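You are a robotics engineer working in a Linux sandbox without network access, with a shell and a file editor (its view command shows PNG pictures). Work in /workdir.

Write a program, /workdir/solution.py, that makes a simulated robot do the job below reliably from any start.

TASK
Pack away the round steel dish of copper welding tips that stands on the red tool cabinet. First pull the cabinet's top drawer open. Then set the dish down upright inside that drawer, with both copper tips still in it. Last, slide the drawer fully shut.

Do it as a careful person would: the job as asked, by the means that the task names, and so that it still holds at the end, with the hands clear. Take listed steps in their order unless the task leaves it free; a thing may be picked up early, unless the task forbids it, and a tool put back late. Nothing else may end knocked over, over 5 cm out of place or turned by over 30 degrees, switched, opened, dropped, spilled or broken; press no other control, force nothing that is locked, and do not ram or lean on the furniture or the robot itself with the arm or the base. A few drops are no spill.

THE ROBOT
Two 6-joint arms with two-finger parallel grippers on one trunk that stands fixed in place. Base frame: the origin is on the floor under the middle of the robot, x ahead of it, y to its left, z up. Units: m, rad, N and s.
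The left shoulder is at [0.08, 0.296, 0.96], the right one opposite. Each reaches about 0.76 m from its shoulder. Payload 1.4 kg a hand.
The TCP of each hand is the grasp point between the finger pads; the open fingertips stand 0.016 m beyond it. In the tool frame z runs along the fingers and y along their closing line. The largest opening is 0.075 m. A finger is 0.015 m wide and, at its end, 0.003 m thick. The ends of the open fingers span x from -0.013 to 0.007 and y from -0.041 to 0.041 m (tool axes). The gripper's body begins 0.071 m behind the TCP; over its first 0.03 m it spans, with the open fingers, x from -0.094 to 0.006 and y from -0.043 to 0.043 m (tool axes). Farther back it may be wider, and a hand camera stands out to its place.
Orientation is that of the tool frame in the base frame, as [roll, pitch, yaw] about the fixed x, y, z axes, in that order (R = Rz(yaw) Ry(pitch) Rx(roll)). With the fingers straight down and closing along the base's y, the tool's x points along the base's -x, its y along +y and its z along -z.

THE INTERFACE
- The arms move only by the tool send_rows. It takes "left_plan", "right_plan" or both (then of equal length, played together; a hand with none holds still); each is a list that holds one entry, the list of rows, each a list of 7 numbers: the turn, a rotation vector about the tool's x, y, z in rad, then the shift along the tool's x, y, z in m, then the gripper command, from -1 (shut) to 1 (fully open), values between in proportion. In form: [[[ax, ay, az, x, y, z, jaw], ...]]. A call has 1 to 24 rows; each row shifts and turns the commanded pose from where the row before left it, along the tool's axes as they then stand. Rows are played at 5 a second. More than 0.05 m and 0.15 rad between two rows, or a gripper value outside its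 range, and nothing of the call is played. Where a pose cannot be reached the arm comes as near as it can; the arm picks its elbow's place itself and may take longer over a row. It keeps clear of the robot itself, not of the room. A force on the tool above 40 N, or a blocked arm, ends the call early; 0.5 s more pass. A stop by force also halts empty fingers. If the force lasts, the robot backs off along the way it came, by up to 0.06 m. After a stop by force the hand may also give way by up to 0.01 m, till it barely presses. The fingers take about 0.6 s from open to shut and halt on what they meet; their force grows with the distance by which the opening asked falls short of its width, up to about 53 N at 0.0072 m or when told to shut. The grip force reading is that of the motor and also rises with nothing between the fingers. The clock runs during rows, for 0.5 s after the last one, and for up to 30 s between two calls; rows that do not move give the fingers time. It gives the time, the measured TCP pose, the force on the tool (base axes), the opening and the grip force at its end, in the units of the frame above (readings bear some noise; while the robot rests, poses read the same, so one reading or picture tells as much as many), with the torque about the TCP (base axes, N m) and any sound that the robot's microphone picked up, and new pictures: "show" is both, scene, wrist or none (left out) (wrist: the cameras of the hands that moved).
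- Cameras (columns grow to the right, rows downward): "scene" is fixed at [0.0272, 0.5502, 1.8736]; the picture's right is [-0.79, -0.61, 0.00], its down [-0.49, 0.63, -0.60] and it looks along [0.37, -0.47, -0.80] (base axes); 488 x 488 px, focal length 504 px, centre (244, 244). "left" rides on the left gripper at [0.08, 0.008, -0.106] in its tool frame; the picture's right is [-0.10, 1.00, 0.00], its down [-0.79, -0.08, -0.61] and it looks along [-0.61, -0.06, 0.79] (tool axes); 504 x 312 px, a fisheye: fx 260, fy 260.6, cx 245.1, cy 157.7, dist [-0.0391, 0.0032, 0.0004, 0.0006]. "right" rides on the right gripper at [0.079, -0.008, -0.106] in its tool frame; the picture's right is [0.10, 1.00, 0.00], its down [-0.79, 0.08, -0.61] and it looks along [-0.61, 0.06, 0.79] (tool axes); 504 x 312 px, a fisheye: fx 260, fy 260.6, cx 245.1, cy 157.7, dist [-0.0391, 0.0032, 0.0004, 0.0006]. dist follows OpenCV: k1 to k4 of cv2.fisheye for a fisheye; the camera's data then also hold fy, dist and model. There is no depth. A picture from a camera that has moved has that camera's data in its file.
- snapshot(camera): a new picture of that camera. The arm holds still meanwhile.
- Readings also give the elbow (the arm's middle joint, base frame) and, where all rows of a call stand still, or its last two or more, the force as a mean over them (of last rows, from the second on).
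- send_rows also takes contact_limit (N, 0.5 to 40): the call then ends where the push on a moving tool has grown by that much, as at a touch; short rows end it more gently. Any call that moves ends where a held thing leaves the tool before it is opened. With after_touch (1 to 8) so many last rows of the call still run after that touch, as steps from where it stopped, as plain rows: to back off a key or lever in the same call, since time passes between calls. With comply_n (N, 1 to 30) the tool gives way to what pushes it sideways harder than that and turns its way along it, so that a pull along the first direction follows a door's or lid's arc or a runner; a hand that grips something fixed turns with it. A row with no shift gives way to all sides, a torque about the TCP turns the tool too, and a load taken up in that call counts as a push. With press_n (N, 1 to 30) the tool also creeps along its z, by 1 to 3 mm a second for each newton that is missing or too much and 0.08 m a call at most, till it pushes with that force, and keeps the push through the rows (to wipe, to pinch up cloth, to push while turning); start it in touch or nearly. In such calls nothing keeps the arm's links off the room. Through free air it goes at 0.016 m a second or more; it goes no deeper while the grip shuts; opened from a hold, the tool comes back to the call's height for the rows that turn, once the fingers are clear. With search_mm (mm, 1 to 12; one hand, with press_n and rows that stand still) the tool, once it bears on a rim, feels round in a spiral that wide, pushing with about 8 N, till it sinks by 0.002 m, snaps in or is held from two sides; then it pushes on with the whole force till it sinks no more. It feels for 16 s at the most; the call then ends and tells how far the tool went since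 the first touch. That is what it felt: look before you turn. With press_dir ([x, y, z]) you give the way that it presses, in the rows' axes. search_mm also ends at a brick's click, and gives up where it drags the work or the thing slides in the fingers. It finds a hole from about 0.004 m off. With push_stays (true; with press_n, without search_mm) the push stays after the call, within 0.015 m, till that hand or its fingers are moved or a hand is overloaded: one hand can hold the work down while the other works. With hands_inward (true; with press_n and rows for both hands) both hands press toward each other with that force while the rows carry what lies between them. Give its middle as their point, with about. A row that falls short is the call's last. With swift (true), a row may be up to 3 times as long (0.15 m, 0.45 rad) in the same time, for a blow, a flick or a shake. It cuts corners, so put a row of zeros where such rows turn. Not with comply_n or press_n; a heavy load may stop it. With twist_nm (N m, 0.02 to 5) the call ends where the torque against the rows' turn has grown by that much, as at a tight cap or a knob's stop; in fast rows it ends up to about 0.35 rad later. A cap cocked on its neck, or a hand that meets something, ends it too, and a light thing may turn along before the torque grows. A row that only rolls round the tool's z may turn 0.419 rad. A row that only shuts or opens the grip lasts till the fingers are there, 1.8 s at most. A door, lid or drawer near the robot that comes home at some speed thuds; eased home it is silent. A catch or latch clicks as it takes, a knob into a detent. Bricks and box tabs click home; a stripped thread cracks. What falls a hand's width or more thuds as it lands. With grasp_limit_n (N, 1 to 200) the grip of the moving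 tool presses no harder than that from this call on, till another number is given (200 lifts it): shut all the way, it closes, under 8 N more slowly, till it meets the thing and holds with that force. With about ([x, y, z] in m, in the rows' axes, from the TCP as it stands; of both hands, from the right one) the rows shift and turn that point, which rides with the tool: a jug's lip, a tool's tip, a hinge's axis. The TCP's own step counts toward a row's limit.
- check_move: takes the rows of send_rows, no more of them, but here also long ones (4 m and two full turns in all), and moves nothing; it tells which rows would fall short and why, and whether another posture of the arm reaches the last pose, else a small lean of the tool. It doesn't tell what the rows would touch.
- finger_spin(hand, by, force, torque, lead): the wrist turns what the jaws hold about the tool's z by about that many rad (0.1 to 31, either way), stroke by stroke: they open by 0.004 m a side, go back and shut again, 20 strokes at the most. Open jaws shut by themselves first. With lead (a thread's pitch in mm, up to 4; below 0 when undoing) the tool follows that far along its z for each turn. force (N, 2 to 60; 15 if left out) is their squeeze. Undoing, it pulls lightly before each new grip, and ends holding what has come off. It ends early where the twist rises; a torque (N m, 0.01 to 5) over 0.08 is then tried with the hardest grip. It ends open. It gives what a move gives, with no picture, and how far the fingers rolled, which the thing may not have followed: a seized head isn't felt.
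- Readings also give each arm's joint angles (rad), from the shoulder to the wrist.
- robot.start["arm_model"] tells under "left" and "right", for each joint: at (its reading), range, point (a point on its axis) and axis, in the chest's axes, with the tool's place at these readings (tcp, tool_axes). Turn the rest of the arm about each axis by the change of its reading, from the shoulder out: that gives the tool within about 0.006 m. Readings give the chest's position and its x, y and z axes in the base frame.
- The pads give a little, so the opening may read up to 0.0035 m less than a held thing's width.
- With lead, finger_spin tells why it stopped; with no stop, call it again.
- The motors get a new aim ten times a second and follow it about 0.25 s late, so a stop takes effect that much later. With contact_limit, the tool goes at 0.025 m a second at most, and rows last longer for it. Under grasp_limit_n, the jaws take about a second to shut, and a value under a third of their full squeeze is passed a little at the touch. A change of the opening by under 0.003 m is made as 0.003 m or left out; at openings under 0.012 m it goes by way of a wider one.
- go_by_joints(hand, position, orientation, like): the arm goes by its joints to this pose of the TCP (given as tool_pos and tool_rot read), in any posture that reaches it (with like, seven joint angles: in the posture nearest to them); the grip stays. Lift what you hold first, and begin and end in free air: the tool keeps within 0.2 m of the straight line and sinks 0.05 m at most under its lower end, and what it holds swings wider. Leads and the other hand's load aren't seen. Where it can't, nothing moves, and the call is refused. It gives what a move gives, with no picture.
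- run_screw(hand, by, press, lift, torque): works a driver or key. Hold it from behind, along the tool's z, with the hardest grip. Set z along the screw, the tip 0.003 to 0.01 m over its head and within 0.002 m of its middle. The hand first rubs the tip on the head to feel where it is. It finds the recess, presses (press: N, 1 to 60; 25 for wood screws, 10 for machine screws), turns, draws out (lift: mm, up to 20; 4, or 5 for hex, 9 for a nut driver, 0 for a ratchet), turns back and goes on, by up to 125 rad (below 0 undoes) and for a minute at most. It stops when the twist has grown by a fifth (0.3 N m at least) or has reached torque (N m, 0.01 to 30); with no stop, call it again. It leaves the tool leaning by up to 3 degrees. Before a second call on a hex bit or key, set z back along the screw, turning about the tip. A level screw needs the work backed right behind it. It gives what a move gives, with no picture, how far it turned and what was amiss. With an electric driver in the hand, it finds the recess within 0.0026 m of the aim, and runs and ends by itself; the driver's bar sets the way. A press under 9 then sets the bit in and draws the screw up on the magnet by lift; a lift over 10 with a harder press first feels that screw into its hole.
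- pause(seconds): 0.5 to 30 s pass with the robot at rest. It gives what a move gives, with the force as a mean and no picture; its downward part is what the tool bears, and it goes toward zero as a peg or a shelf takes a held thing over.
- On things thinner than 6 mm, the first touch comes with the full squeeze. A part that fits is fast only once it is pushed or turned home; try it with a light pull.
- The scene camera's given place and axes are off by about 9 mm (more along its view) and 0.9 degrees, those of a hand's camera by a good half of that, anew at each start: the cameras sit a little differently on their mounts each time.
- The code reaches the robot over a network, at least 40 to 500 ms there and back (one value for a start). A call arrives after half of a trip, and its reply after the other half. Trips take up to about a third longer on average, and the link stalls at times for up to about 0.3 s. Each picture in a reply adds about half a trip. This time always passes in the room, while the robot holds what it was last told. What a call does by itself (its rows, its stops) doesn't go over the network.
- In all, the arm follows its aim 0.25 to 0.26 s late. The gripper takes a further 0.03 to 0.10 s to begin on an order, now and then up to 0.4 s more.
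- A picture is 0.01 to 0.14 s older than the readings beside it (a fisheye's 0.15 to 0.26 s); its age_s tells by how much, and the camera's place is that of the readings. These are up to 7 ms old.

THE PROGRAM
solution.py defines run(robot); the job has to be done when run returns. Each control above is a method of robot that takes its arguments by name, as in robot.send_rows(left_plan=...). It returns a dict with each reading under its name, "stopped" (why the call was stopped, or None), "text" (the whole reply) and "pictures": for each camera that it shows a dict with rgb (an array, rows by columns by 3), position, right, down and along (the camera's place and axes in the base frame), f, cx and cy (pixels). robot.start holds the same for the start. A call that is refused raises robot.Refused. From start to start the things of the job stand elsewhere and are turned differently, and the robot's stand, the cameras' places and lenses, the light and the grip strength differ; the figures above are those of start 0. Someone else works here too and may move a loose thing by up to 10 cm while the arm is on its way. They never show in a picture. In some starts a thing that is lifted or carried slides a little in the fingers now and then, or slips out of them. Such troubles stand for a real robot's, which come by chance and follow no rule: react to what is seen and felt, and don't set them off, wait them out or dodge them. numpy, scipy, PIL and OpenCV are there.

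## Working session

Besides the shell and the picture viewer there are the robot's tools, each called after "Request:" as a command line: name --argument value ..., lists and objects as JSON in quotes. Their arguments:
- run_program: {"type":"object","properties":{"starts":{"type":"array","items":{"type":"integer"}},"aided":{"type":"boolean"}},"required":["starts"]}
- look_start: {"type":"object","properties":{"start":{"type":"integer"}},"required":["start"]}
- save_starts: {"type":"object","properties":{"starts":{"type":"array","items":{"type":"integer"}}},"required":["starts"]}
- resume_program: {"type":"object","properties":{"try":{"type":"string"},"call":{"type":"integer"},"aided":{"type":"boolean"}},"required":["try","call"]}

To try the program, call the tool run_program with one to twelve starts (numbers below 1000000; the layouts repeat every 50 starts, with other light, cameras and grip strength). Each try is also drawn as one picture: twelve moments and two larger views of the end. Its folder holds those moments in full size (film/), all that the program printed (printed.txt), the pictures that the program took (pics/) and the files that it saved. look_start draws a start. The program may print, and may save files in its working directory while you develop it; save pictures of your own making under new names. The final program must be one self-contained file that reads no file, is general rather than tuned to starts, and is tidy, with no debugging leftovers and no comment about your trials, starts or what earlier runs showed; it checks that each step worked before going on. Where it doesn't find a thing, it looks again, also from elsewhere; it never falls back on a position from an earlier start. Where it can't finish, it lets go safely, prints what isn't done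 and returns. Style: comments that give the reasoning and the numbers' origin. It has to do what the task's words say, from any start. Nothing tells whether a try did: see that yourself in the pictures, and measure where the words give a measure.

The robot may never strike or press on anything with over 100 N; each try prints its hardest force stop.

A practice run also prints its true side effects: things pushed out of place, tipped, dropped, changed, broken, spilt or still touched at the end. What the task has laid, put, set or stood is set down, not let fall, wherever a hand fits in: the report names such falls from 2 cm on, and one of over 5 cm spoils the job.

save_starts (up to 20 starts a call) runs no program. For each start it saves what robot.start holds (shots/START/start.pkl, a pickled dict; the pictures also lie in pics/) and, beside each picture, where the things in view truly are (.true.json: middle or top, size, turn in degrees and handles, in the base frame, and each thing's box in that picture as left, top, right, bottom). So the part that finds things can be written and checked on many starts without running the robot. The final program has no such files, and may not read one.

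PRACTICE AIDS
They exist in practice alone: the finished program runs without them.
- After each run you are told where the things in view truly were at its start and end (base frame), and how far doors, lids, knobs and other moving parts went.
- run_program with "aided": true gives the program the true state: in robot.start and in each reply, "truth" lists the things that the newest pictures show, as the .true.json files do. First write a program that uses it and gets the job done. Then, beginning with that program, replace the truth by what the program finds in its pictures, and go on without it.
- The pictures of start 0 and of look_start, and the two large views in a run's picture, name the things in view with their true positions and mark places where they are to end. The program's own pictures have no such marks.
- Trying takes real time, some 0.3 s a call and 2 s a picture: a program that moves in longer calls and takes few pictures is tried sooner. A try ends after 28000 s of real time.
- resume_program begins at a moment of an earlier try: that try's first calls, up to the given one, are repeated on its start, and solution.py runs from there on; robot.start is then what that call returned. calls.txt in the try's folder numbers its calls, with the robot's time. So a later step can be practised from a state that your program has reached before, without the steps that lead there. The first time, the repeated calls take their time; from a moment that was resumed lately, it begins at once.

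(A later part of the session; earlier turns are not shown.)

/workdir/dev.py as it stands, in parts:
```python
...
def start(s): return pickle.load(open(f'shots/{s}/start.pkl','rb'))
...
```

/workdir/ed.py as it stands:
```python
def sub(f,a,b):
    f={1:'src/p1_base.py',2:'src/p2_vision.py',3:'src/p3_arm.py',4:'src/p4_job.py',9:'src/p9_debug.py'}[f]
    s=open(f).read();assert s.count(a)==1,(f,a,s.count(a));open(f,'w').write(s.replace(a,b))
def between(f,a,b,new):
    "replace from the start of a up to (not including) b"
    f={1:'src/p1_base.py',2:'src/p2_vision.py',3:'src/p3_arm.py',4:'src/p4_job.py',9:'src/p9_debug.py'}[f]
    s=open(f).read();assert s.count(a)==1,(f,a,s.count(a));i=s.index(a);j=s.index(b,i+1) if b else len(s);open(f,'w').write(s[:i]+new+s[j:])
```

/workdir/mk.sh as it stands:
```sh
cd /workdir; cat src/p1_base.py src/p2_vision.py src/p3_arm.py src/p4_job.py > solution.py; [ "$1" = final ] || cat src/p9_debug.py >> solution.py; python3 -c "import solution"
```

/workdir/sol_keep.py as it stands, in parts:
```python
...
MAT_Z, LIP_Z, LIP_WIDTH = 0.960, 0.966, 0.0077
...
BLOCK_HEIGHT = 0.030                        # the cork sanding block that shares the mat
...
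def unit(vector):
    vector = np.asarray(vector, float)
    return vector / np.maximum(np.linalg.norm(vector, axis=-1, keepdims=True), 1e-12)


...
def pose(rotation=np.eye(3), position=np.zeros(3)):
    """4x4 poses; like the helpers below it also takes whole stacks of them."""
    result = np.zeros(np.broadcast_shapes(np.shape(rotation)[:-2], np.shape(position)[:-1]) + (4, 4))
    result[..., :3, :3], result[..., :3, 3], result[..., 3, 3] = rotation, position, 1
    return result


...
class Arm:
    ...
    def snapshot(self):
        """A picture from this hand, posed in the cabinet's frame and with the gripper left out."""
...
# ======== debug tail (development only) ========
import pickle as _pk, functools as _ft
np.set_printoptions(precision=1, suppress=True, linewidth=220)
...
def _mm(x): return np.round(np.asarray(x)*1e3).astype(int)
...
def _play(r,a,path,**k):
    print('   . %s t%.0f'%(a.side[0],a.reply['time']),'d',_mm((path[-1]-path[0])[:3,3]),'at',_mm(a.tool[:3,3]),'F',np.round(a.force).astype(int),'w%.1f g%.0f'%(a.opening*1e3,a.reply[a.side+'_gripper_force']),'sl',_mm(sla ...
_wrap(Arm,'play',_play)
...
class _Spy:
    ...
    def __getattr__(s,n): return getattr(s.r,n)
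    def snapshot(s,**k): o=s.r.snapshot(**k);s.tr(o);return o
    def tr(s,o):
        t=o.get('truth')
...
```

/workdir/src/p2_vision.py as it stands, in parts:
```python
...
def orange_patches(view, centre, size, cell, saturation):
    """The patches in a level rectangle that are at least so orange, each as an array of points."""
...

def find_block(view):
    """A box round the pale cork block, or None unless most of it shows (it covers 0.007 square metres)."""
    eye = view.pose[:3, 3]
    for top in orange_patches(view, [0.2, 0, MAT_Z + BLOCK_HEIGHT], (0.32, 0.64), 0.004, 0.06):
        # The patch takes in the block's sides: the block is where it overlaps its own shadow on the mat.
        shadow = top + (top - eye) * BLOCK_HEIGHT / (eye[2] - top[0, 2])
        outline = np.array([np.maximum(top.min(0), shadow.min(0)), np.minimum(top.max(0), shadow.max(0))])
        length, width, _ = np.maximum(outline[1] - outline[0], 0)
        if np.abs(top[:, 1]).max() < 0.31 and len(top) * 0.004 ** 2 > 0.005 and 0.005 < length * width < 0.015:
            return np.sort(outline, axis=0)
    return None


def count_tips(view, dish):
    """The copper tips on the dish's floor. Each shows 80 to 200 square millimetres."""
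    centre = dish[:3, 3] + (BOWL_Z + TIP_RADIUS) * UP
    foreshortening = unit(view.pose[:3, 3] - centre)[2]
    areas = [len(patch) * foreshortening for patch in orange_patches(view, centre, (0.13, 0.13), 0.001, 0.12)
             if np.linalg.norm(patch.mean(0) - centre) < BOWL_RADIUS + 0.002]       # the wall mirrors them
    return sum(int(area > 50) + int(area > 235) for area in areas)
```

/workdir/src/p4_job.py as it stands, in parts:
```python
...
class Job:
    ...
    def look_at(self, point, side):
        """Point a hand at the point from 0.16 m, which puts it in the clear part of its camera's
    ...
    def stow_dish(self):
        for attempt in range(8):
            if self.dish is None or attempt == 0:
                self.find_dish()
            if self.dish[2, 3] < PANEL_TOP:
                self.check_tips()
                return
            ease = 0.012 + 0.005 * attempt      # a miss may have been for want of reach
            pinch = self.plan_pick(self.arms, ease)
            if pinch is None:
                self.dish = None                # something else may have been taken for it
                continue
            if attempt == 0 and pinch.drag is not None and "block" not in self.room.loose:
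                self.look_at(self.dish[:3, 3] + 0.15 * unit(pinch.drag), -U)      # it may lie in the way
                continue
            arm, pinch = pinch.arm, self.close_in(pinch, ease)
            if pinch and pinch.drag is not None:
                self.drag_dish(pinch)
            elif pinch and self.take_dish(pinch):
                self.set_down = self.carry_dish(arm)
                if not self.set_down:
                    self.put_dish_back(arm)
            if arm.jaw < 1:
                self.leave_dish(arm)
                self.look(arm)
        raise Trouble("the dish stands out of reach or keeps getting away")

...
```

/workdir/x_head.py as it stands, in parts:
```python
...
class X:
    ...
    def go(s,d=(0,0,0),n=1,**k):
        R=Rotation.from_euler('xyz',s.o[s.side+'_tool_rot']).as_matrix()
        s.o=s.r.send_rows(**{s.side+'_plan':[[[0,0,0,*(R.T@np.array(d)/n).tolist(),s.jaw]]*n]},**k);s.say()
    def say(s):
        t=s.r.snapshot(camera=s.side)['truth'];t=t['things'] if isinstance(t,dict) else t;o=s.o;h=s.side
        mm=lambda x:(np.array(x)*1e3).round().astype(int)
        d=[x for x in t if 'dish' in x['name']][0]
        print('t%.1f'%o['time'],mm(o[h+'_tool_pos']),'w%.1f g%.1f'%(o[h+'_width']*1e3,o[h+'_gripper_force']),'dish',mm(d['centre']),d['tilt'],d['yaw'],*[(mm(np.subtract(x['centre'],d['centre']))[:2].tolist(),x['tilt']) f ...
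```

```bash
cd /workdir && grep -l "held thing left" runs/05*/log.txt; grep -c "held thing left" runs/05[0-3]*/log.txt; cat lg.sh pk.sh
```

```text
runs/051_start150/log.txt
runs/051_start252/log.txt
runs/052_start309/log.txt
runs/052_start314/log.txt
runs/053_start313/log.txt
runs/051_start150/log.txt:1
runs/051_start213/log.txt:0
runs/051_start217/log.txt:0
runs/051_start252/log.txt:1
runs/051_start302/log.txt:0
runs/051_start317/log.txt:0
runs/052_start291/log.txt:0
runs/052_start294/log.txt:0
runs/052_start295/log.txt:0
runs/052_start296/log.txt:0
runs/052_start298/log.txt:0
runs/052_start299/log.txt:0
runs/052_start304/log.txt:0
runs/052_start309/log.txt:2
runs/052_start314/log.txt:1
runs/053_start252/log.txt:0
runs/053_start301/log.txt:0
runs/053_start309/log.txt:0
runs/053_start313/log.txt:1
runs/053_start314/log.txt:0
runs/053_start323/log.txt:0
# sh lg.sh run from_t to_t : compact log
awk -v a=$2 -v b=$3 '/^   \./{t=substr($3,2)+0} t>=a&&t<=b' runs/$1*/log.txt | grep -v 'support 0.[01]\|support 0.2[0-7]' | sed 's/mount.*//; s/  */ /g; s/stopped in row [0-9]* ([a-z]* hand)://' | cut -c1-${4:-120}
python3 sm.py $1 | grep -v tilts | sed 's/held([^)]\+)//g; s/LOCFAIL#[0-9]*//g; s/tips#[0-9:]*//g; s/  */ /g; s/held thing left the tool[^ ]* the commanded p[a-z]*/LEFT/g' | cut -c1-${2:-150} | awk '/PICK/{n++; if(n%2==1 && length($0)<70) next} /==/{n=0} {print}' | grep -v '^ so[-0-9.]* *$' | sed 's/PICK //' | tr -d '\n' | sed 's/== /\n/g'; echo
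```

```bash
cd /workdir && cat x_head.py; awk '$0 ~ /(5[3-9]|6[0-3])\.[0-9]/' runs/053_start313*/calls.txt | cut -c1-200 | head -20; ls runs | tail -8; for r in 051_start150 051_start252 052_start309 052_start314; do echo $r; grep -B3 -A1 "held thing left" runs/$r*/log.txt | grep '^   \.' | sed 's/  */ /g' | cut -c1-90; done
```

```text
import numpy as np
from scipy.spatial.transform import Rotation
class X:
    def __init__(s,robot,side='left'): s.r=robot;s.o=robot.start;s.side=side;s.jaw=-1
    def go(s,d=(0,0,0),n=1,**k):
        R=Rotation.from_euler('xyz',s.o[s.side+'_tool_rot']).as_matrix()
        s.o=s.r.send_rows(**{s.side+'_plan':[[[0,0,0,*(R.T@np.array(d)/n).tolist(),s.jaw]]*n]},**k);s.say()
    def say(s):
        t=s.r.snapshot(camera=s.side)['truth'];t=t['things'] if isinstance(t,dict) else t;o=s.o;h=s.side
        mm=lambda x:(np.array(x)*1e3).round().astype(int)
        d=[x for x in t if 'dish' in x['name']][0]
        print('t%.1f'%o['time'],mm(o[h+'_tool_pos']),'w%.1f g%.1f'%(o[h+'_width']*1e3,o[h+'_gripper_force']),'dish',mm(d['centre']),d['tilt'],d['yaw'],*[(mm(np.subtract(x['centre'],d['centre']))[:2].tolist(),x['tilt']) for x in t if 'tip' in x['name']],(o['stopped'] or '')[28:60])
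29 54.3 s send_rows
30 55.5 s send_rows
31 55.6 s snapshot
32 56.6 s send_rows
33 58.5 s send_rows
34 59.9 s send_rows
35 61.0 s send_rows
36 62.4 s send_rows
37 63.2 s send_rows
38 63.4 s snapshot
111 157.2 s send_rows
112 162.7 s send_rows
113 163.8 s send_rows
052_start309
052_start314
053_start252
053_start301
053_start309
053_start313
053_start314
053_start323
051_start150
 . l t73 d [ 0 0 -4] at [ 47 110 996] F [-3 1 -1] w15.7 g6 sl 65 
 . l t73 d [ 0 0 -4] at [ 48 108 995] F [0 0 0] w15.7 g5 sl 65 
 . l t74 d [ 0 0 -4] at [ 48 107 993] F [-1 0 1] w15.7 g5 sl 65 
 . l t76 d [ 0 0 -4] at [ 48 105 992] F [ 0 -1 1] w14.7 g0 sl 66 ['stopped in row 1 (left 
 . l t76 d [ 0 0 -4] at [ 49 105 991] F [ 1 -1 3] w14.7 g1 sl 66 
051_start252
 . l t61 d [-1 2 31] at [ 81 69 987] F [-1 0 -3] w15.8 g5 sl 32 
 . l t62 d [ 0 0 10] at [ 78 72 989] F [ 5 -7 -3] w16.1 g6 sl 33 
 . l t63 d [0 0 8] at [ 77 74 992] F [ 5 -6 -2] w16.3 g8 sl 33 
 . l t64 d [0 0 6] at [ 74 78 1006] F [-1 1 0] w14.7 g1 sl 33 ['stopped in row 1 (left han
052_start309
 . l t56 d [0 0 0] at [ 91 52 990] F [ 2 -1 0] w16.6 g3 sl 15 
 . l t57 d [0 0 0] at [ 91 52 989] F [-2 4 0] w16.6 g3 sl 15 
 . l t59 d [0 0 0] at [ 92 52 988] F [-4 5 0] w17.0 g6 sl 32 
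 . l t61 d [-1 2 31] at [ 89 54 995] F [0 1 0] w16.0 g0 sl 33 ['stopped in row 4 (left han
 . l t62 d [-13 43 4] at [ 76 94 994] F [ 5 -8 1] w16.0 g0 sl 41 
 . l t98 d [0 0 0] at [ 88 42 992] F [ 1 -1 2] w15.7 g4 sl 17 
 . l t98 d [0 0 0] at [ 88 42 992] F [ 1 -1 1] w15.7 g4 sl 17 
 . l t100 d [0 0 0] at [ 88 44 991] F [ 3 -5 3] w16.0 g6 sl 33 
 . l t102 d [-1 2 30] at [ 86 45 997] F [0 0 0] w15.0 g0 sl 36 ['stopped in row 4 (left ha
 . l t103 d [0 0 5] at [ 85 45 997] F [-3 4 -2] w15.0 g0 sl 36 
052_start314
 . l t58 d [0 0 0] at [ 83 72 989] F [ 4 -8 5] w15.6 g5 sl 40 
 . l t60 d [-1 2 30] at [ 81 73 992] F [ 5 -8 -1] w15.6 g6 sl 43 
 . l t60 d [0 0 8] at [ 79 74 997] F [ 5 -6 -2] w15.2 g3 sl 43 
 . l t62 d [-13 49 4] at [ 75 85 1018] F [-1 0 0] w14.4 g0 sl 50 ['stopped in row 3 (left 
 . l t63 d [0 0 0] at [ 73 85 1022] F [-7 12 -4] w14.4 g0 sl 37 
```

```bash
cd /workdir && cp x_head.py solution.py && cat >> solution.py <<'E'
def run(robot):
    x=X(robot);x.jaw=2*0.0182/0.075-1;x.say()
    for i in range(6): x.go((0,0,0.01),1)
E
```

```text
(no output)
```

Request:
resume_program --try "053_start313" --call 33 --aided true

```text
start 313: the program ran to its end; ended at 66 s after 13 calls; force stops 0; side effects: tip was pushed out of place; tip dish is still touched; cabinet drawer6 is still touched; picture: runs/054_start313/film.png
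truly, at the start (base frame, m): top tool cabinet drawer middle [0.743, 0.135, 0.872], slid to 0.0 (shut 0.0, open 0.375); steel parts dish middle [0.796, 0.117, 0.981], turned -45.0 degrees; sanding block middle [0.587, 0.262, 0.975], turned 45.0 degrees; parts bin middle [0.297, 0.579, 0.86], turned -49.0 degrees
truly, at the end (base frame, m): top tool cabinet drawer middle [0.553, -0.055, 0.872], slid to 0.2691 (shut 0.0, open 0.375); steel parts dish middle [0.784, 0.119, 0.987], turned -49.0 degrees; top tool cabinet drawer inside top [0.617, 0.008, 0.852], turned -45.0 degrees; new contact tip middle [0.764, 0.135, 0.985], turned -48.0 degrees; new contact tip middle [0.778, 0.101, 0.984], turned -58.0 degrees; sanding block middle [0.587, 0.262, 0.975], turned 45.0 degrees; second tool cabinet drawer middle [0.743, 0.135, 0.779], slid to 0.0 (shut 0.0, open 0.375); third tool cabinet drawer middle [0.743, 0.135, 0.685], slid to 0.0 (shut 0.0, open 0.375); ink pad middle [1.03, 0.252, 0.966], turned -45.0 degrees; fourth tool cabinet drawer middle [0.743, 0.135, 0.592], slid to 0.0 (shut 0.0, open 0.375); rubber stamp middle [1.136, 0.174, 0.999], turned -45.0 degrees
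truly, parts that move: top tool cabinet drawer slides from 0 (shut) to 375 (open) mm: 0 at the start, 0 to 269.1 on the way, 269.1 at the end; second tool cabinet drawer slides from 0 (shut) to 375 (open) mm: 0 at the start, 0 to 0 on the way, 0 at the end; third tool cabinet drawer slides from 0 (shut) to 375 (open) mm: 0 at the start, 0 to 0 on the way, 0 at the end; fourth tool cabinet drawer slides from 0 (shut) to 375 (open) mm: 0 at the start, 0 to 0 on the way, 0 at the end
t58.5 [736 137 999] w18.0 g6.6 dish [797 114 985] 5 -50.0 ([-13, 16], 5) ([13, -15], 5) : the held thing left the tool; 
t59.5 [ 732  138 1000] w18.0 g6.4 dish [793 115 984] 4 -50.0 ([-13, 16], 4) ([13, -15], 4) 
t60.6 [ 728  138 1001] w18.2 g7.1 dish [788 116 982] 2 -50.0 ([-13, 16], 2) ([13, -15], 2) 
t61.7 [ 727  138 1003] w18.2 g7.1 dish [787 117 982] 1 -50.0 ([-13, 15], 1) ([13, -15], 1) 
t63.2 [ 726  139 1015] w18.7 g10.6 dish [790 117 982] 1 -48.0 ([-20, 16], 1) ([-6, -18], 119) 
t64.3 [ 726  139 1017] w18.0 g6.9 dish [788 118 983] 2 -49.0 ([-20, 15], 2) ([-6, -19], 119) 
t65.4 [ 724  140 1022] w18.0 g7.3 dish [784 119 987] 3 -49.0 ([-20, 16], 3) ([-6, -18], 118)
```

```bash
cd /workdir && cp x_head.py solution.py && cat >> solution.py <<'E'
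def run(robot):
    x=X(robot);x.jaw=2*0.0182/0.075-1;x.say()
    for i in range(16): x.go((0,0,0.004),1)
E
```

```text
(no output)
```

Request:
resume_program --try "053_start313" --call 33 --aided true

```text
start 313: the program ran to its end; ended at 76 s after 33 calls; force stops 0; side effects: tip was pushed out of place; tip dish is still touched; cabinet drawer6 is still touched; picture: runs/055_start313/film.png
truly, at the start (base frame, m): top tool cabinet drawer middle [0.743, 0.135, 0.872], slid to 0.0 (shut 0.0, open 0.375); steel parts dish middle [0.796, 0.117, 0.981], turned -45.0 degrees; sanding block middle [0.587, 0.262, 0.975], turned 45.0 degrees; parts bin middle [0.297, 0.579, 0.86], turned -49.0 degrees
truly, at the end (base frame, m): top tool cabinet drawer middle [0.553, -0.055, 0.872], slid to 0.2691 (shut 0.0, open 0.375); steel parts dish middle [0.779, 0.119, 0.999], turned -50.0 degrees; top tool cabinet drawer inside top [0.617, 0.008, 0.852], turned -45.0 degrees; new contact tip middle [0.76, 0.134, 0.997], turned -53.0 degrees; new contact tip middle [0.777, 0.104, 0.995], turned -52.0 degrees; sanding block middle [0.587, 0.262, 0.975], turned 45.0 degrees; second tool cabinet drawer middle [0.743, 0.135, 0.779], slid to 0.0 (shut 0.0, open 0.375); third tool cabinet drawer middle [0.743, 0.135, 0.685], slid to 0.0 (shut 0.0, open 0.375); ink pad middle [1.03, 0.252, 0.966], turned -45.0 degrees; fourth tool cabinet drawer middle [0.743, 0.135, 0.592], slid to 0.0 (shut 0.0, open 0.375); rubber stamp middle [1.136, 0.174, 0.999], turned -45.0 degrees
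truly, parts that move: top tool cabinet drawer slides from 0 (shut) to 375 (open) mm: 0 at the start, 0 to 269.1 on the way, 269.1 at the end; second tool cabinet drawer slides from 0 (shut) to 375 (open) mm: 0 at the start, 0 to 0 on the way, 0 at the end; third tool cabinet drawer slides from 0 (shut) to 375 (open) mm: 0 at the start, 0 to 0 on the way, 0 at the end; fourth tool cabinet drawer slides from 0 (shut) to 375 (open) mm: 0 at the start, 0 to 0 on the way, 0 at the end
t58.5 [736 137 999] w18.0 g6.6 dish [797 114 985] 5 -50.0 ([-13, 16], 5) ([13, -15], 5) : the held thing left the tool; 
t59.5 [ 735  137 1000] w18.0 g6.6 dish [797 114 985] 5 -50.0 ([-13, 16], 5) ([13, -15], 5) 
t60.8 [ 733  138 1000] w18.0 g5.8 dish [794 115 984] 4 -50.0 ([-13, 15], 4) ([13, -15], 4) 
t61.9 [ 731  138 1000] w18.0 g5.6 dish [792 116 984] 4 -50.0 ([-13, 15], 4) ([13, -15], 4) 
t63.0 [ 730  139 1001] w18.0 g5.9 dish [791 116 983] 3 -50.0 ([-13, 15], 3) ([13, -15], 3) 
t64.0 [ 730  138 1001] w18.2 g6.9 dish [790 116 983] 2 -50.0 ([-13, 15], 2) ([13, -15], 2) 
t65.1 [ 729  140 1002] w18.2 g6.6 dish [789 116 982] 2 -50.0 ([-13, 15], 2) ([13, -15], 2) 
t66.1 [ 727  139 1002] w18.2 g7.2 dish [787 117 982] 1 -50.0 ([-13, 15], 1) ([13, -15], 1) 
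t67.2 [ 726  139 1003] w18.2 g7.9 dish [786 117 982] 1 -50.0 ([-13, 15], 1) ([13, -15], 1) 
t68.8 [ 725  140 1008] w18.7 g4.6 dish [786 117 983] 2 -50.0 ([-19, 15], 2) ([-2, -15], 119) 
t69.8 [ 724  139 1010] w19.0 g5.6 dish [786 117 983] 3 -50.0 ([-19, 15], 3) ([-2, -15], 118) 
t71.0 [ 724  140 1012] w19.0 g7.1 dish [785 117 984] 4 -50.0 ([-19, 15], 4) ([-2, -15], 118) 
t72.0 [ 724  140 1014] w19.0 g6.8 dish [784 117 986] 4 -50.0 ([-19, 16], 4) ([-2, -14], 118) 
t73.0 [ 723  139 1017] w19.0 g6.8 dish [783 117 990] 4 -50.0 ([-19, 16], 4) ([-2, -14], 118) 
t74.1 [ 723  140 1022] w19.0 g7.2 dish [782 118 993] 4 -50.0 ([-19, 15], 4) ([-2, -15], 118) 
t75.2 [ 723  140 1027] w19.0 g6.6 dish [781 118 998] 4 -50.0 ([-19, 16], 4) ([-2, -15], 118) 
t76.2 [ 722  140 1029] w19.0 g6.5 dish [779 119 999] 4 -50.0 ([-19, 15], 4) ([-2, -15], 118)
```

```bash
cd /workdir && cat > solution.py <<'E'
def run(robot):
    t=[robot.start['time']]
    def go(w,n,**k):
        out=[]
        for i in range(n):
            o=robot.send_rows(left_plan=[[[0,0,0,0,0,0.004*(-1)**i*(i>0),2*w/75-1]]],**(k if i==0 else {}))
            out.append('%.1f/%.1f'%(o['left_width']*1e3,o['time']-t[0]));t[0]=o['time']
        print(w,k,*out)
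    go(28,2);go(18.2,3,grasp_limit_n=2);go(18.15,8,grasp_limit_n=200);go(17.6,8);go(17,8);go(16,6);go(16.5,6);go(17.5,6);go(19.5,4);go(17.5,4);go(17.2,6)
E
```

```text
(no output)
```

Request:
run_program --starts '[313]' --aided true

```text
start 313: the program ran to its end; ended at 54 s after 61 calls; force stops 0; side effects: none; picture: runs/056_start313/film.png
truly, at the start (base frame, m): top tool cabinet drawer middle [0.743, 0.135, 0.872], slid to 0.0 (shut 0.0, open 0.375); steel parts dish middle [0.796, 0.117, 0.981], turned -45.0 degrees; sanding block middle [0.587, 0.262, 0.975], turned 45.0 degrees; parts bin middle [0.297, 0.579, 0.86], turned -49.0 degrees
truly, at the end (base frame, m): top tool cabinet drawer middle [0.743, 0.135, 0.872], slid to 0.0 (shut 0.0, open 0.375); steel parts dish middle [0.796, 0.117, 0.981], turned -45.0 degrees; sanding block middle [0.587, 0.262, 0.975], turned 45.0 degrees; parts bin middle [0.297, 0.579, 0.86], turned -49.0 degrees
truly, parts that move: top tool cabinet drawer slides from 0 (shut) to 375 (open) mm: 0 at the start, 0 to 0 on the way, 0 at the end
28 {} 28.1/1.0 28.1/0.8
18.2 {'grasp_limit_n': 2} 16.1/1.1 16.3/1.6 16.1/1.4
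18.15 {'grasp_limit_n': 200} 19.2/0.9 19.2/0.8 19.2/0.8 19.2/0.9 19.2/0.8 19.2/0.9 19.2/0.8 19.2/0.9
17.6 {} 19.2/0.8 19.2/0.9 19.2/1.0 19.2/0.9 19.2/0.8 19.2/0.9 19.2/0.9 19.2/0.8
17 {} 16.1/0.9 16.1/0.8 16.1/0.9 16.1/0.9 16.1/0.9 16.1/0.8 16.1/0.8 16.1/0.9
16 {} 16.1/0.8 16.1/0.9 16.1/0.8 16.1/0.9 16.1/0.8 16.1/0.9
16.5 {} 16.1/0.8 16.1/0.9 16.1/0.8 16.1/0.8 16.1/0.9 16.1/0.8
17.5 {} 16.1/0.9 16.1/0.8 16.1/0.9 16.1/0.9 16.1/0.8 16.1/0.8
19.5 {} 19.2/1.4 19.2/0.9 19.2/0.9 19.2/0.8
17.5 {} 19.2/0.8 19.2/0.9 19.2/0.8 19.2/0.9
17.2 {} 19.2/0.8 19.2/0.9 19.2/0.8 19.2/1.0 19.2/0.8 19.2/0.9
```

```bash
cd /workdir && python3 - <<'E'
s=open('x_head.py').read()
s=s.replace("def go(s,d=(0,0,0),n=1,**k):","def w(s,mm): s.jaw=2*mm/75-1\n    def go(s,d=(0,0,0),n=1,r=(0,0,0),**k):").replace("[[[0,0,0,*(R.T@","[[[*(R.T@np.radians(r)/n).tolist(),*(R.T@")
s=s.replace("'dish',mm(d['centre']),d['tilt'],d['yaw'],*[(mm(np.subtract(x['centre'],d['centre']))[:2].tolist(),x['tilt']) for","mm(d['centre']),d['tilt'],*['%d,%d/%d'%(*mm(np.subtract(x['centre'],d['centre']))[:2],x['tilt']) for")
open('x_head.py','w').write(s)
E
cp x_head.py solution.py && cat >> solution.py <<'E'
def run(robot):
    x=X(robot);x.say();x.w(x.o['left_width']*1e3-0.5);x.go(grasp_limit_n=200);x.go();x.go()
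    for i in range(5): x.go(r=(-.353,-.936,0))
    for i in range(7): x.go((0,0,0.01),1)
E
```

```text
(no output)
```

Request:
resume_program --try "053_start313" --call 30 --aided true

```text
start 313: the program ran to its end; ended at 72 s after 31 calls; force stops 0; side effects: tip dish is still touched; cabinet drawer6 is still touched; picture: runs/057_start313/film.png
truly, at the start (base frame, m): top tool cabinet drawer middle [0.743, 0.135, 0.872], slid to 0.0 (shut 0.0, open 0.375); steel parts dish middle [0.796, 0.117, 0.981], turned -45.0 degrees; sanding block middle [0.587, 0.262, 0.975], turned 45.0 degrees; parts bin middle [0.297, 0.579, 0.86], turned -49.0 degrees
truly, at the end (base frame, m): top tool cabinet drawer middle [0.553, -0.055, 0.872], slid to 0.2696 (shut 0.0, open 0.375); steel parts dish middle [0.782, 0.116, 1.005], turned -50.0 degrees; top tool cabinet drawer inside top [0.616, 0.008, 0.852], turned -45.0 degrees; new contact tip middle [0.769, 0.131, 1.002], turned -50.0 degrees; new contact tip middle [0.794, 0.101, 1.001], turned -50.0 degrees; sanding block middle [0.587, 0.262, 0.975], turned 45.0 degrees; second tool cabinet drawer middle [0.743, 0.135, 0.779], slid to 0.0 (shut 0.0, open 0.375); third tool cabinet drawer middle [0.743, 0.135, 0.685], slid to 0.0 (shut 0.0, open 0.375); ink pad middle [1.03, 0.252, 0.966], turned -45.0 degrees; rubber stamp middle [1.136, 0.174, 0.999], turned -45.0 degrees; fourth tool cabinet drawer middle [0.743, 0.135, 0.592], slid to 0.0 (shut 0.0, open 0.375)
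truly, parts that move: top tool cabinet drawer slides from 0 (shut) to 375 (open) mm: 0 at the start, 0 to 269.6 on the way, 269.6 at the end; second tool cabinet drawer slides from 0 (shut) to 375 (open) mm: 0 at the start, 0 to 0 on the way, 0 at the end; third tool cabinet drawer slides from 0 (shut) to 375 (open) mm: 0 at the start, 0 to 0 on the way, 0 at the end; fourth tool cabinet drawer slides from 0 (shut) to 375 (open) mm: 0 at the start, 0 to 0 on the way, 0 at the end
t55.5 [ 735  133 1002] w18.7 g2.5 [796 116 983] 3 -13,14/3 14,-15/3 
t56.6 [ 735  133 1002] w18.7 g2.6 [796 116 983] 3 -13,14/3 14,-15/3 
t57.6 [ 735  133 1002] w18.7 g2.8 [796 116 983] 2 -13,14/2 14,-15/2 
t58.7 [ 735  133 1002] w18.7 g2.0 [796 116 983] 2 -13,14/2 14,-15/2 
t60.3 [ 736  135 1001] w18.7 g3.9 [798 114 983] 3 -13,16/3 12,-15/3 
t61.4 [ 737  135 1001] w19.0 g5.5 [798 114 983] 2 -13,15/2 13,-15/2 
t62.4 [ 736  135 1001] w19.0 g6.0 [798 114 983] 3 -13,15/3 12,-15/3 
t63.5 [ 736  135 1001] w19.0 g6.1 [798 114 983] 3 -13,15/3 12,-15/3 
t64.5 [ 735  135 1000] w19.2 g6.3 [797 115 984] 4 -13,15/4 13,-16/4 
t65.6 [ 735  136 1001] w19.0 g5.8 [797 115 984] 4 -13,15/4 13,-16/4 
t66.7 [ 731  136 1001] w19.0 g5.5 [792 115 982] 2 -13,15/2 13,-16/2 
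t67.7 [ 728  137 1002] w19.2 g6.2 [790 115 982] 1 -14,15/1 12,-15/1 
t68.8 [ 726  137 1005] w19.2 g7.6 [786 116 982] 1 -13,15/1 13,-15/1 
t69.8 [ 723  138 1011] w19.2 g7.3 [783 116 987] 2 -13,15/2 13,-15/2 
t71.0 [ 724  137 1021] w19.2 g7.3 [783 116 996] 2 -13,15/2 12,-16/2 
t72.0 [ 723  137 1030] w19.2 g7.8 [ 782  116 1005] 3 -13,15/3 12,-15/3
```

```bash
cd /workdir && sh lg.sh 053_start313 102 135 | grep -v 'fit_dish\|locate'
```

```text
 . l t104 d [0 0 0] at [ 86 135 1019] F [ 2 -5 2] w27.6 g0 sl 23 
 . l t105 d [ 12 -10 -27] at [ 93 125 1003] F [-2 3 0] w27.6 g0 sl 22 
 . l t106 d [ 4 0 -12] at [ 97 126 986] F [-4 7 -3] w27.6 g0 sl 22 
 . l t107 d [ 0 -1 5] at [ 97 125 988] F [-4 11 -5] w27.6 g0 sl 21 
 . l t108 d [0 1 3] at [ 98 125 990] F [-5 11 -5] w27.6 g0 sl 22 
 . l t111 d [0 0 0] at [ 97 126 990] F [ 1 -1 2] w4.6 g10 sl 22 
 . l t112 d [0 0 0] at [ 96 127 989] F [ 1 -2 2] w3.6 g58 sl 22 
TRUTH open 0.2693 dish [100 47 983] 3 tip [ 96 75 978] 3 tip [ 89 38 980] 61
 . l t114 d [-3 8 57] at [ 92 139 1008] F [ 0 -2 -6] w2.9 g52 sl 21 
 . l t115 d [-1 3 19] at [ 89 142 1031] F [ 0 2 -5] w2.9 g52 sl 21 
TRUTH open 0.2693 dish [ 94 57 1008] 1 tip [ 90 86 1005] 1 tip [ 83 48 1005] 59
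 . l t116 d [0 0 0] at [ 89 142 1031] F [ 1 -3 -3] w2.9 g52 sl 21 
held r71.2 z44.4 az88 flare25.3 twist5.4 slant-20.1 roll-1
 . l t121 d [-166 -32 12] at [ -77 110 1034] F [ 1 -11 1] w2.9 g52 sl 28 
 . l t122 d [0 0 0] at [ -77 110 1034] F [ 0 -6 -1] w2.9 g52 sl 28 
TRUTH open 0.2693 dish [ -83 27 1013] 3 tip [ -80 56 1011] 3 tip [ -95 21 1009] 61
held r73.9 z48.5 az87 flare24.4 twist4.6 slant-20.5 roll-1
 . l t125 d [-12 4 -64] at [-73 112 983] F [ -1 -11 0] w2.9 g52 sl 30 
 . l t126 d [0 0 0] at [-73 112 983] F [ 0 -5 -2] w2.9 g52 sl 30 
TRUTH open 0.2693 dish [-90 32 953] 1 tip [-87 60 950] 1 tip [-102 25 949] 60
held r74.9 z49.0 az87 flare24.6 twist3.5 slant-21.6 roll-1
 . l t129 d [ -6 0 -64] at [-77 108 933] F [ 0 0 -4] w2.4 g50 sl 29 
 . l t130 d [ 1 5 -12] at [-76 111 921] F [ 1 6 -3] w2.4 g50 sl 28 
 . l t131 d [0 0 0] at [-76 111 921] F [-1 2 -2] w2.4 g50 sl 28 
TRUTH open 0.2693 dish [-96 30 887] 2 tip [-93 59 884] 2 tip [-109 24 883] 61
held r76.0 z49.1 az87 flare27.0 twist2.2 slant-20.7 roll-1
 . l t133 d [ 0 0 -10] at [-76 111 912] F [-1 0 -1] w2.4 g50 sl 28 
 . l t134 d [ 0 0 -6] at [-76 110 908] F [-1 5 -1] w2.4 g50 sl 28 
 . l t135 d [ 0 0 -4] at [-76 108 907] F [0 0 0] w2.4 g50 sl 28 
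```

```bash
cd /workdir && sh mk.sh && cat t18.py t19.py; grep -n 'locate\|plan_pick' runs/053_start309/log.txt | cut -c1-100 | head -8
```

```text
from vis import *
import multiprocessing as mp
def job(d):
    s=int(d.split('start')[1]);C=cabT(s);T=truth(s%50)
    b=T.get('sanding block')
    if b:
        c=transform(inverse(C),[b['centre']])[0];yaw=np.radians(b['yaw'])-np.arctan2(C[1,0],C[0,0])
        h=np.abs(turn(yaw*UP)[:2,:2])@(np.array(b['size'][:2])/2);tb=np.r_[c[:2]-h,c[:2]+h]
    else: tb=None
    o=[]
    for v in views(d[5:]):
        if not v.fits or (v.fisheye is not None and v.opening<.02): continue
        r=find_block(v)
        if r is None:
            if v.fisheye is None: o.append('S-')
            continue
        el=np.degrees(np.arcsin(unit(v.pose[:3,3]-r.mean(0)-.015*UP)[2]))
        e=np.r_[r[0,:2],r[1,:2]]-(tb if tb is not None else 0)
        o.append(('S' if v.fisheye is None else 'h%d:%.0f'%(v.n,el))+('ok' if np.abs(e).max()<.025 else str((e*1e3).round().astype(int)).replace('  ',' ')))
    return '%d %s '%(s,None if tb is None else (tb*1e3).round().astype(int))+' '.join(o)
if __name__=='__main__':
    cv2.setNumThreads(1)
    print('\n'.join(mp.Pool(4).map(job,sorted(sum((glob.glob('runs/%s*'%r) for r in sys.argv[1:]),[])))))
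from vis import *
ims=[]
for r in sys.argv[1:]:
    v=[v for v in views(r) if v.fisheye is None and v.fits][-1]
    grid=np.array([0.2,0,MAT_Z+BLOCK_HEIGHT])+level_grid(np.arange(-.16,.16,.001),np.arange(-.32,.32,.001),0)
    im=v.sample(v.rgb,v.project(grid))[:,:,::-1].astype(np.uint8).copy()
    for p in orange_patches(v,[0.2,0,MAT_Z+BLOCK_HEIGHT],(.32,.64),.004,.06):
        for q in p[::3]: cv2.circle(im,(int((q[1]+.32)*1e3),int((q[0]-.04)*1e3)),0,(0,255,0),-1)
        if len(p)>30: print(r,len(p)*16e-6,(p.min(0)*1e3)[:2],(p.max(0)*1e3)[:2])
    c=v.sample(v.rgb,v.project(np.array([[[.14,.2,.99],[.3,0,.96]]])));print(c)
    ims.append(im)
sheet(ims,2)
11:locate #4 right True 192 rot [-1.8 -0.9 -0.3] pos [-3 -4  3] mount [ 3.4  3.2 -2.5]
15:locate #5 right True 141 rot [-2.1 -1.5 -0.3] pos [-4  6  2] mount [ 3.5  3.2 -2.7]
27:plan_pick ('left', 'r63.8 z28.4 az113 flare51.0 twist4.2 slant0.8 roll-1', 'DRAG[-19  46]')
31:locate #7 left True 243 rot [ 2.6 -2.1 -2.5] pos [-1  1  6] mount [-9.8 -0.7  9.5]
37:plan_pick ('left', 'r63.8 z28.4 az106 flare51.0 twist4.2 slant0.8 roll-1', 'DRAG[-15  46]')
41:locate #8 left True 96 rot [ 1.8 -3.7 -2.5] pos [ 6 -1  5] mount [-9.8 -0.7  9.4]
47:plan_pick ('left', 'r63.8 z28.3 az105 flare51.0 twist4.5 slant-5.6 roll-1', 'DRAG[-17  42]')
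51:locate #9 left True 83 rot [ 2.  -3.8 -2.1] pos [ 6 -5  5] mount [-9.7 -0.6  9.3]
```

```bash
cd /workdir && python3 vis.py 053_start309 2 1 6 7 8 9 && cp pics/z.png pics/z1.png; python3 t19.py 053_start309
```

```text
053_start309 0.022799999999999997 [ 84. 164.] [272. 316.]
[[[213.8 166.8 115.6]
  [ 78.   75.2  68.2]]]
```

View /workdir/pics/z1.png

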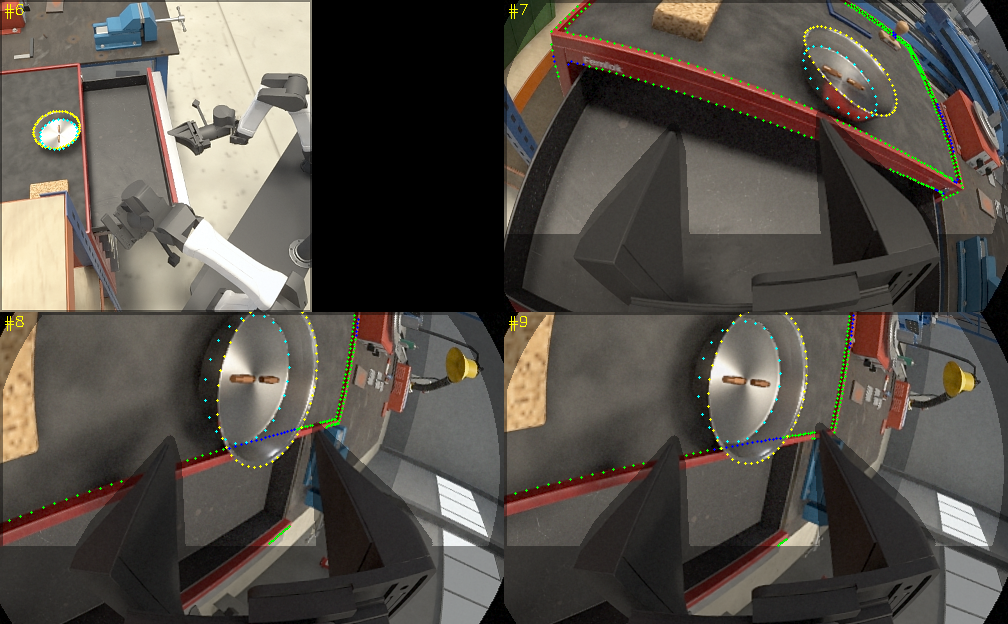

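```bash
cd /workdir && cat ed.py && python3 - <<'E'
from ed import *
between(2,'def find_block(view):','def count_tips','''def find_block(view):
    """A box round the pale cork block, or None unless most of it shows (it covers 0.007 square
    metres). From the scene camera, a shelf of like colour may hide a part: the box then takes
    in all that the shelf hides."""
    eye, outlines = view.pose[:3, 3], []
    for top in orange_patches(view, [0.2, 0, MAT_Z + BLOCK_HEIGHT], (0.32, 0.64), 0.004, 0.06):
        # The patch takes in the block's sides: the block is where it overlaps its own shadow on the mat.
        shadow = top + (top - eye) * BLOCK_HEIGHT / (eye[2] - top[0, 2])
        outline = np.array([np.maximum(top.min(0), shadow.min(0)), np.minimum(top.max(0), shadow.max(0))])
        area = np.maximum(outline[1] - outline[0], 0)[:2].prod()
        if min(area, len(top) * 0.004 ** 2) > 0.005:
            outlines.append(np.sort(outline, axis=0))
            if area < 0.015 and np.abs(top[:, 1]).max() < 0.31:
                return outlines[-1]
    return outlines[0] if outlines and view.fisheye is None else None


''')
sub(4,'''            if attempt == 0 and pinch.drag is not None and "block" not in self.room.loose:
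                self.look_at(self.dish[:3, 3] + 0.15 * unit(pinch.drag), -U)      # it may lie in the way
                continue
''','')
E
sh mk.sh; grep -n "def count_tips" -B3 -A1 src/p2_vision.py; python3 t18.py 040 042 052 053 | sed 's/ h[0-9]*:[0-9]*ok//g; s/ Sok Sok$/ OK/' | cut -c1-150
```

```text
def sub(f,a,b):
    f={1:'src/p1_base.py',2:'src/p2_vision.py',3:'src/p3_arm.py',4:'src/p4_job.py',9:'src/p9_debug.py'}[f]
    s=open(f).read();assert s.count(a)==1,(f,a,s.count(a));open(f,'w').write(s.replace(a,b))
def between(f,a,b,new):
    "replace from the start of a up to (not including) b"
    f={1:'src/p1_base.py',2:'src/p2_vision.py',3:'src/p3_arm.py',4:'src/p4_job.py',9:'src/p9_debug.py'}[f]
    s=open(f).read();assert s.count(a)==1,(f,a,s.count(a));i=s.index(a);j=s.index(b,i+1) if b else len(s);open(f,'w').write(s[:i]+new+s[j:])
385-    return outlines[0] if outlines and view.fisheye is None else None
386-
387-
388:def count_tips(view, dish):
389-    """The copper tips on the dish's floor. Each shows 80 to 200 square millimetres."""
250 [ 87 169 197 231] OK
251 None S[ 87 172 196 234] S[ 87 172 196 234] h7:20[ 90 170 196 232] h8:19[ 89 172 196 232] h11:19[ 90 175 196 236]
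252 [ 86 168 196 230] Sok Sok h13:43[ 5 23 0 34] h14:42[ 5 24 0 34]
253 [ 87 169 197 231] OK
255 [ 87 169 197 231] OK
256 [ 87 169 197 231] S[-46  3 115 71] S[-46  3 115 71]
257 [ 86 168 196 230] OK
258 [ 87 169 197 231] OK
260 [ 87 169 197 231] Sok OK
261 [ 87 169 197 231] OK
262 [ 87 169 197 231] OK
265 [ 86 168 196 230] OK
252 [ 86 168 196 230] OK
260 [ 87 169 197 231] OK
266 [ 87 169 197 231] OK
268 [ 86 168 196 230] OK
270 [ 87 169 197 231] OK
285 [ 86 168 196 230] OK
286 [ 86 168 196 230] OK
287 [ 86 168 196 230] OK
288 [ 86 168 196 230] OK
289 None S[ 88 172 196 233]
290 [ 87 169 197 231] OK
291 [ 86 168 196 230] OK
294 [ 86 168 196 230] OK
295 [ 86 168 196 230] OK
296 [ 86 168 196 230] OK
298 [ 86 168 196 230] OK
299 [ 86 168 196 230] OK
304 [ 86 168 196 230] OK
309 [ 86 168 196 230] S[ 3 -4 76 73] S[ 3 -4 76 73]
314 [ 86 168 196 230] OK
252 [ 86 168 196 230] OK
301 None S[ 88 172 188 230] S[ 88 172 188 230] h7:19[ 91 170 196 232] h8:19[ 90 176 200 240] h10:16[ 91 173 196 228]
309 [ 86 168 196 230] S[ 3 -4 76 73] S[ 3 -4 76 73]
313 [ 87 169 197 231] OK
314 [ 86 168 196 230] OK
323 [ 86 168 196 230] OK
```

```bash
cd /workdir && python3 - <<'E'
from ed import *
sub(9,"    def snapshot(s,**k): o=s.r.snapshot(**k);s.tr(o);return o\n","""    def snapshot(s,**k): o=s.r.snapshot(**k);s.tr(o);s.t=o['time'];s.c=_tm.process_time();return o
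    t=c=0
    def send_rows(s,**k):
        c=_tm.process_time()-s.c;o=s.r.send_rows(**k);n=len((k.get('left_plan') or k['right_plan'])[0])
        o['xs']=o['time']-s.t-c-.2*n-.5;s.t=o['time'];s.c=_tm.process_time();return o
""")
sub(9,"import pickle as _pk,","import time as _tm, pickle as _pk,")
sub(9,"'sl',_mm(slack","'x%.1f'%a.reply['xs'],'sl',_mm(slack")
E
sh mk.sh; cat tips.py
```

```text
# true dish tilt and tip movement within the dish, from aided logs
import sys,glob,re,numpy as np
for d in sorted(glob.glob('runs/%03d_*'%int(sys.argv[1]))):
    o=[];t='';last=None
    for l in open(d+'/log.txt'):
        if l.startswith('   .'): t=l.split()[2]+re.search(r' (w\S+) ',l)[1]
        if l.startswith('TRUTH') and l.count(' tip ')==2:
            m=re.findall(r'\[([^\]]*)\] (\d+)',l);P=[np.array(a.split(),float) for a,_ in m];T=[int(b) for _,b in m]
            r=sorted(int(np.linalg.norm((p-P[0])[:2]).round()) for p in P[1:]);s='z%d/%d°(%d,%d)%s'%(P[0][2],T[0],*r,'ROLL' if max(T[1:])>T[0]+25 else '')
            if s!=last: o.append(t+':'+s)
            last=s
    print(d[5:],*o)
```

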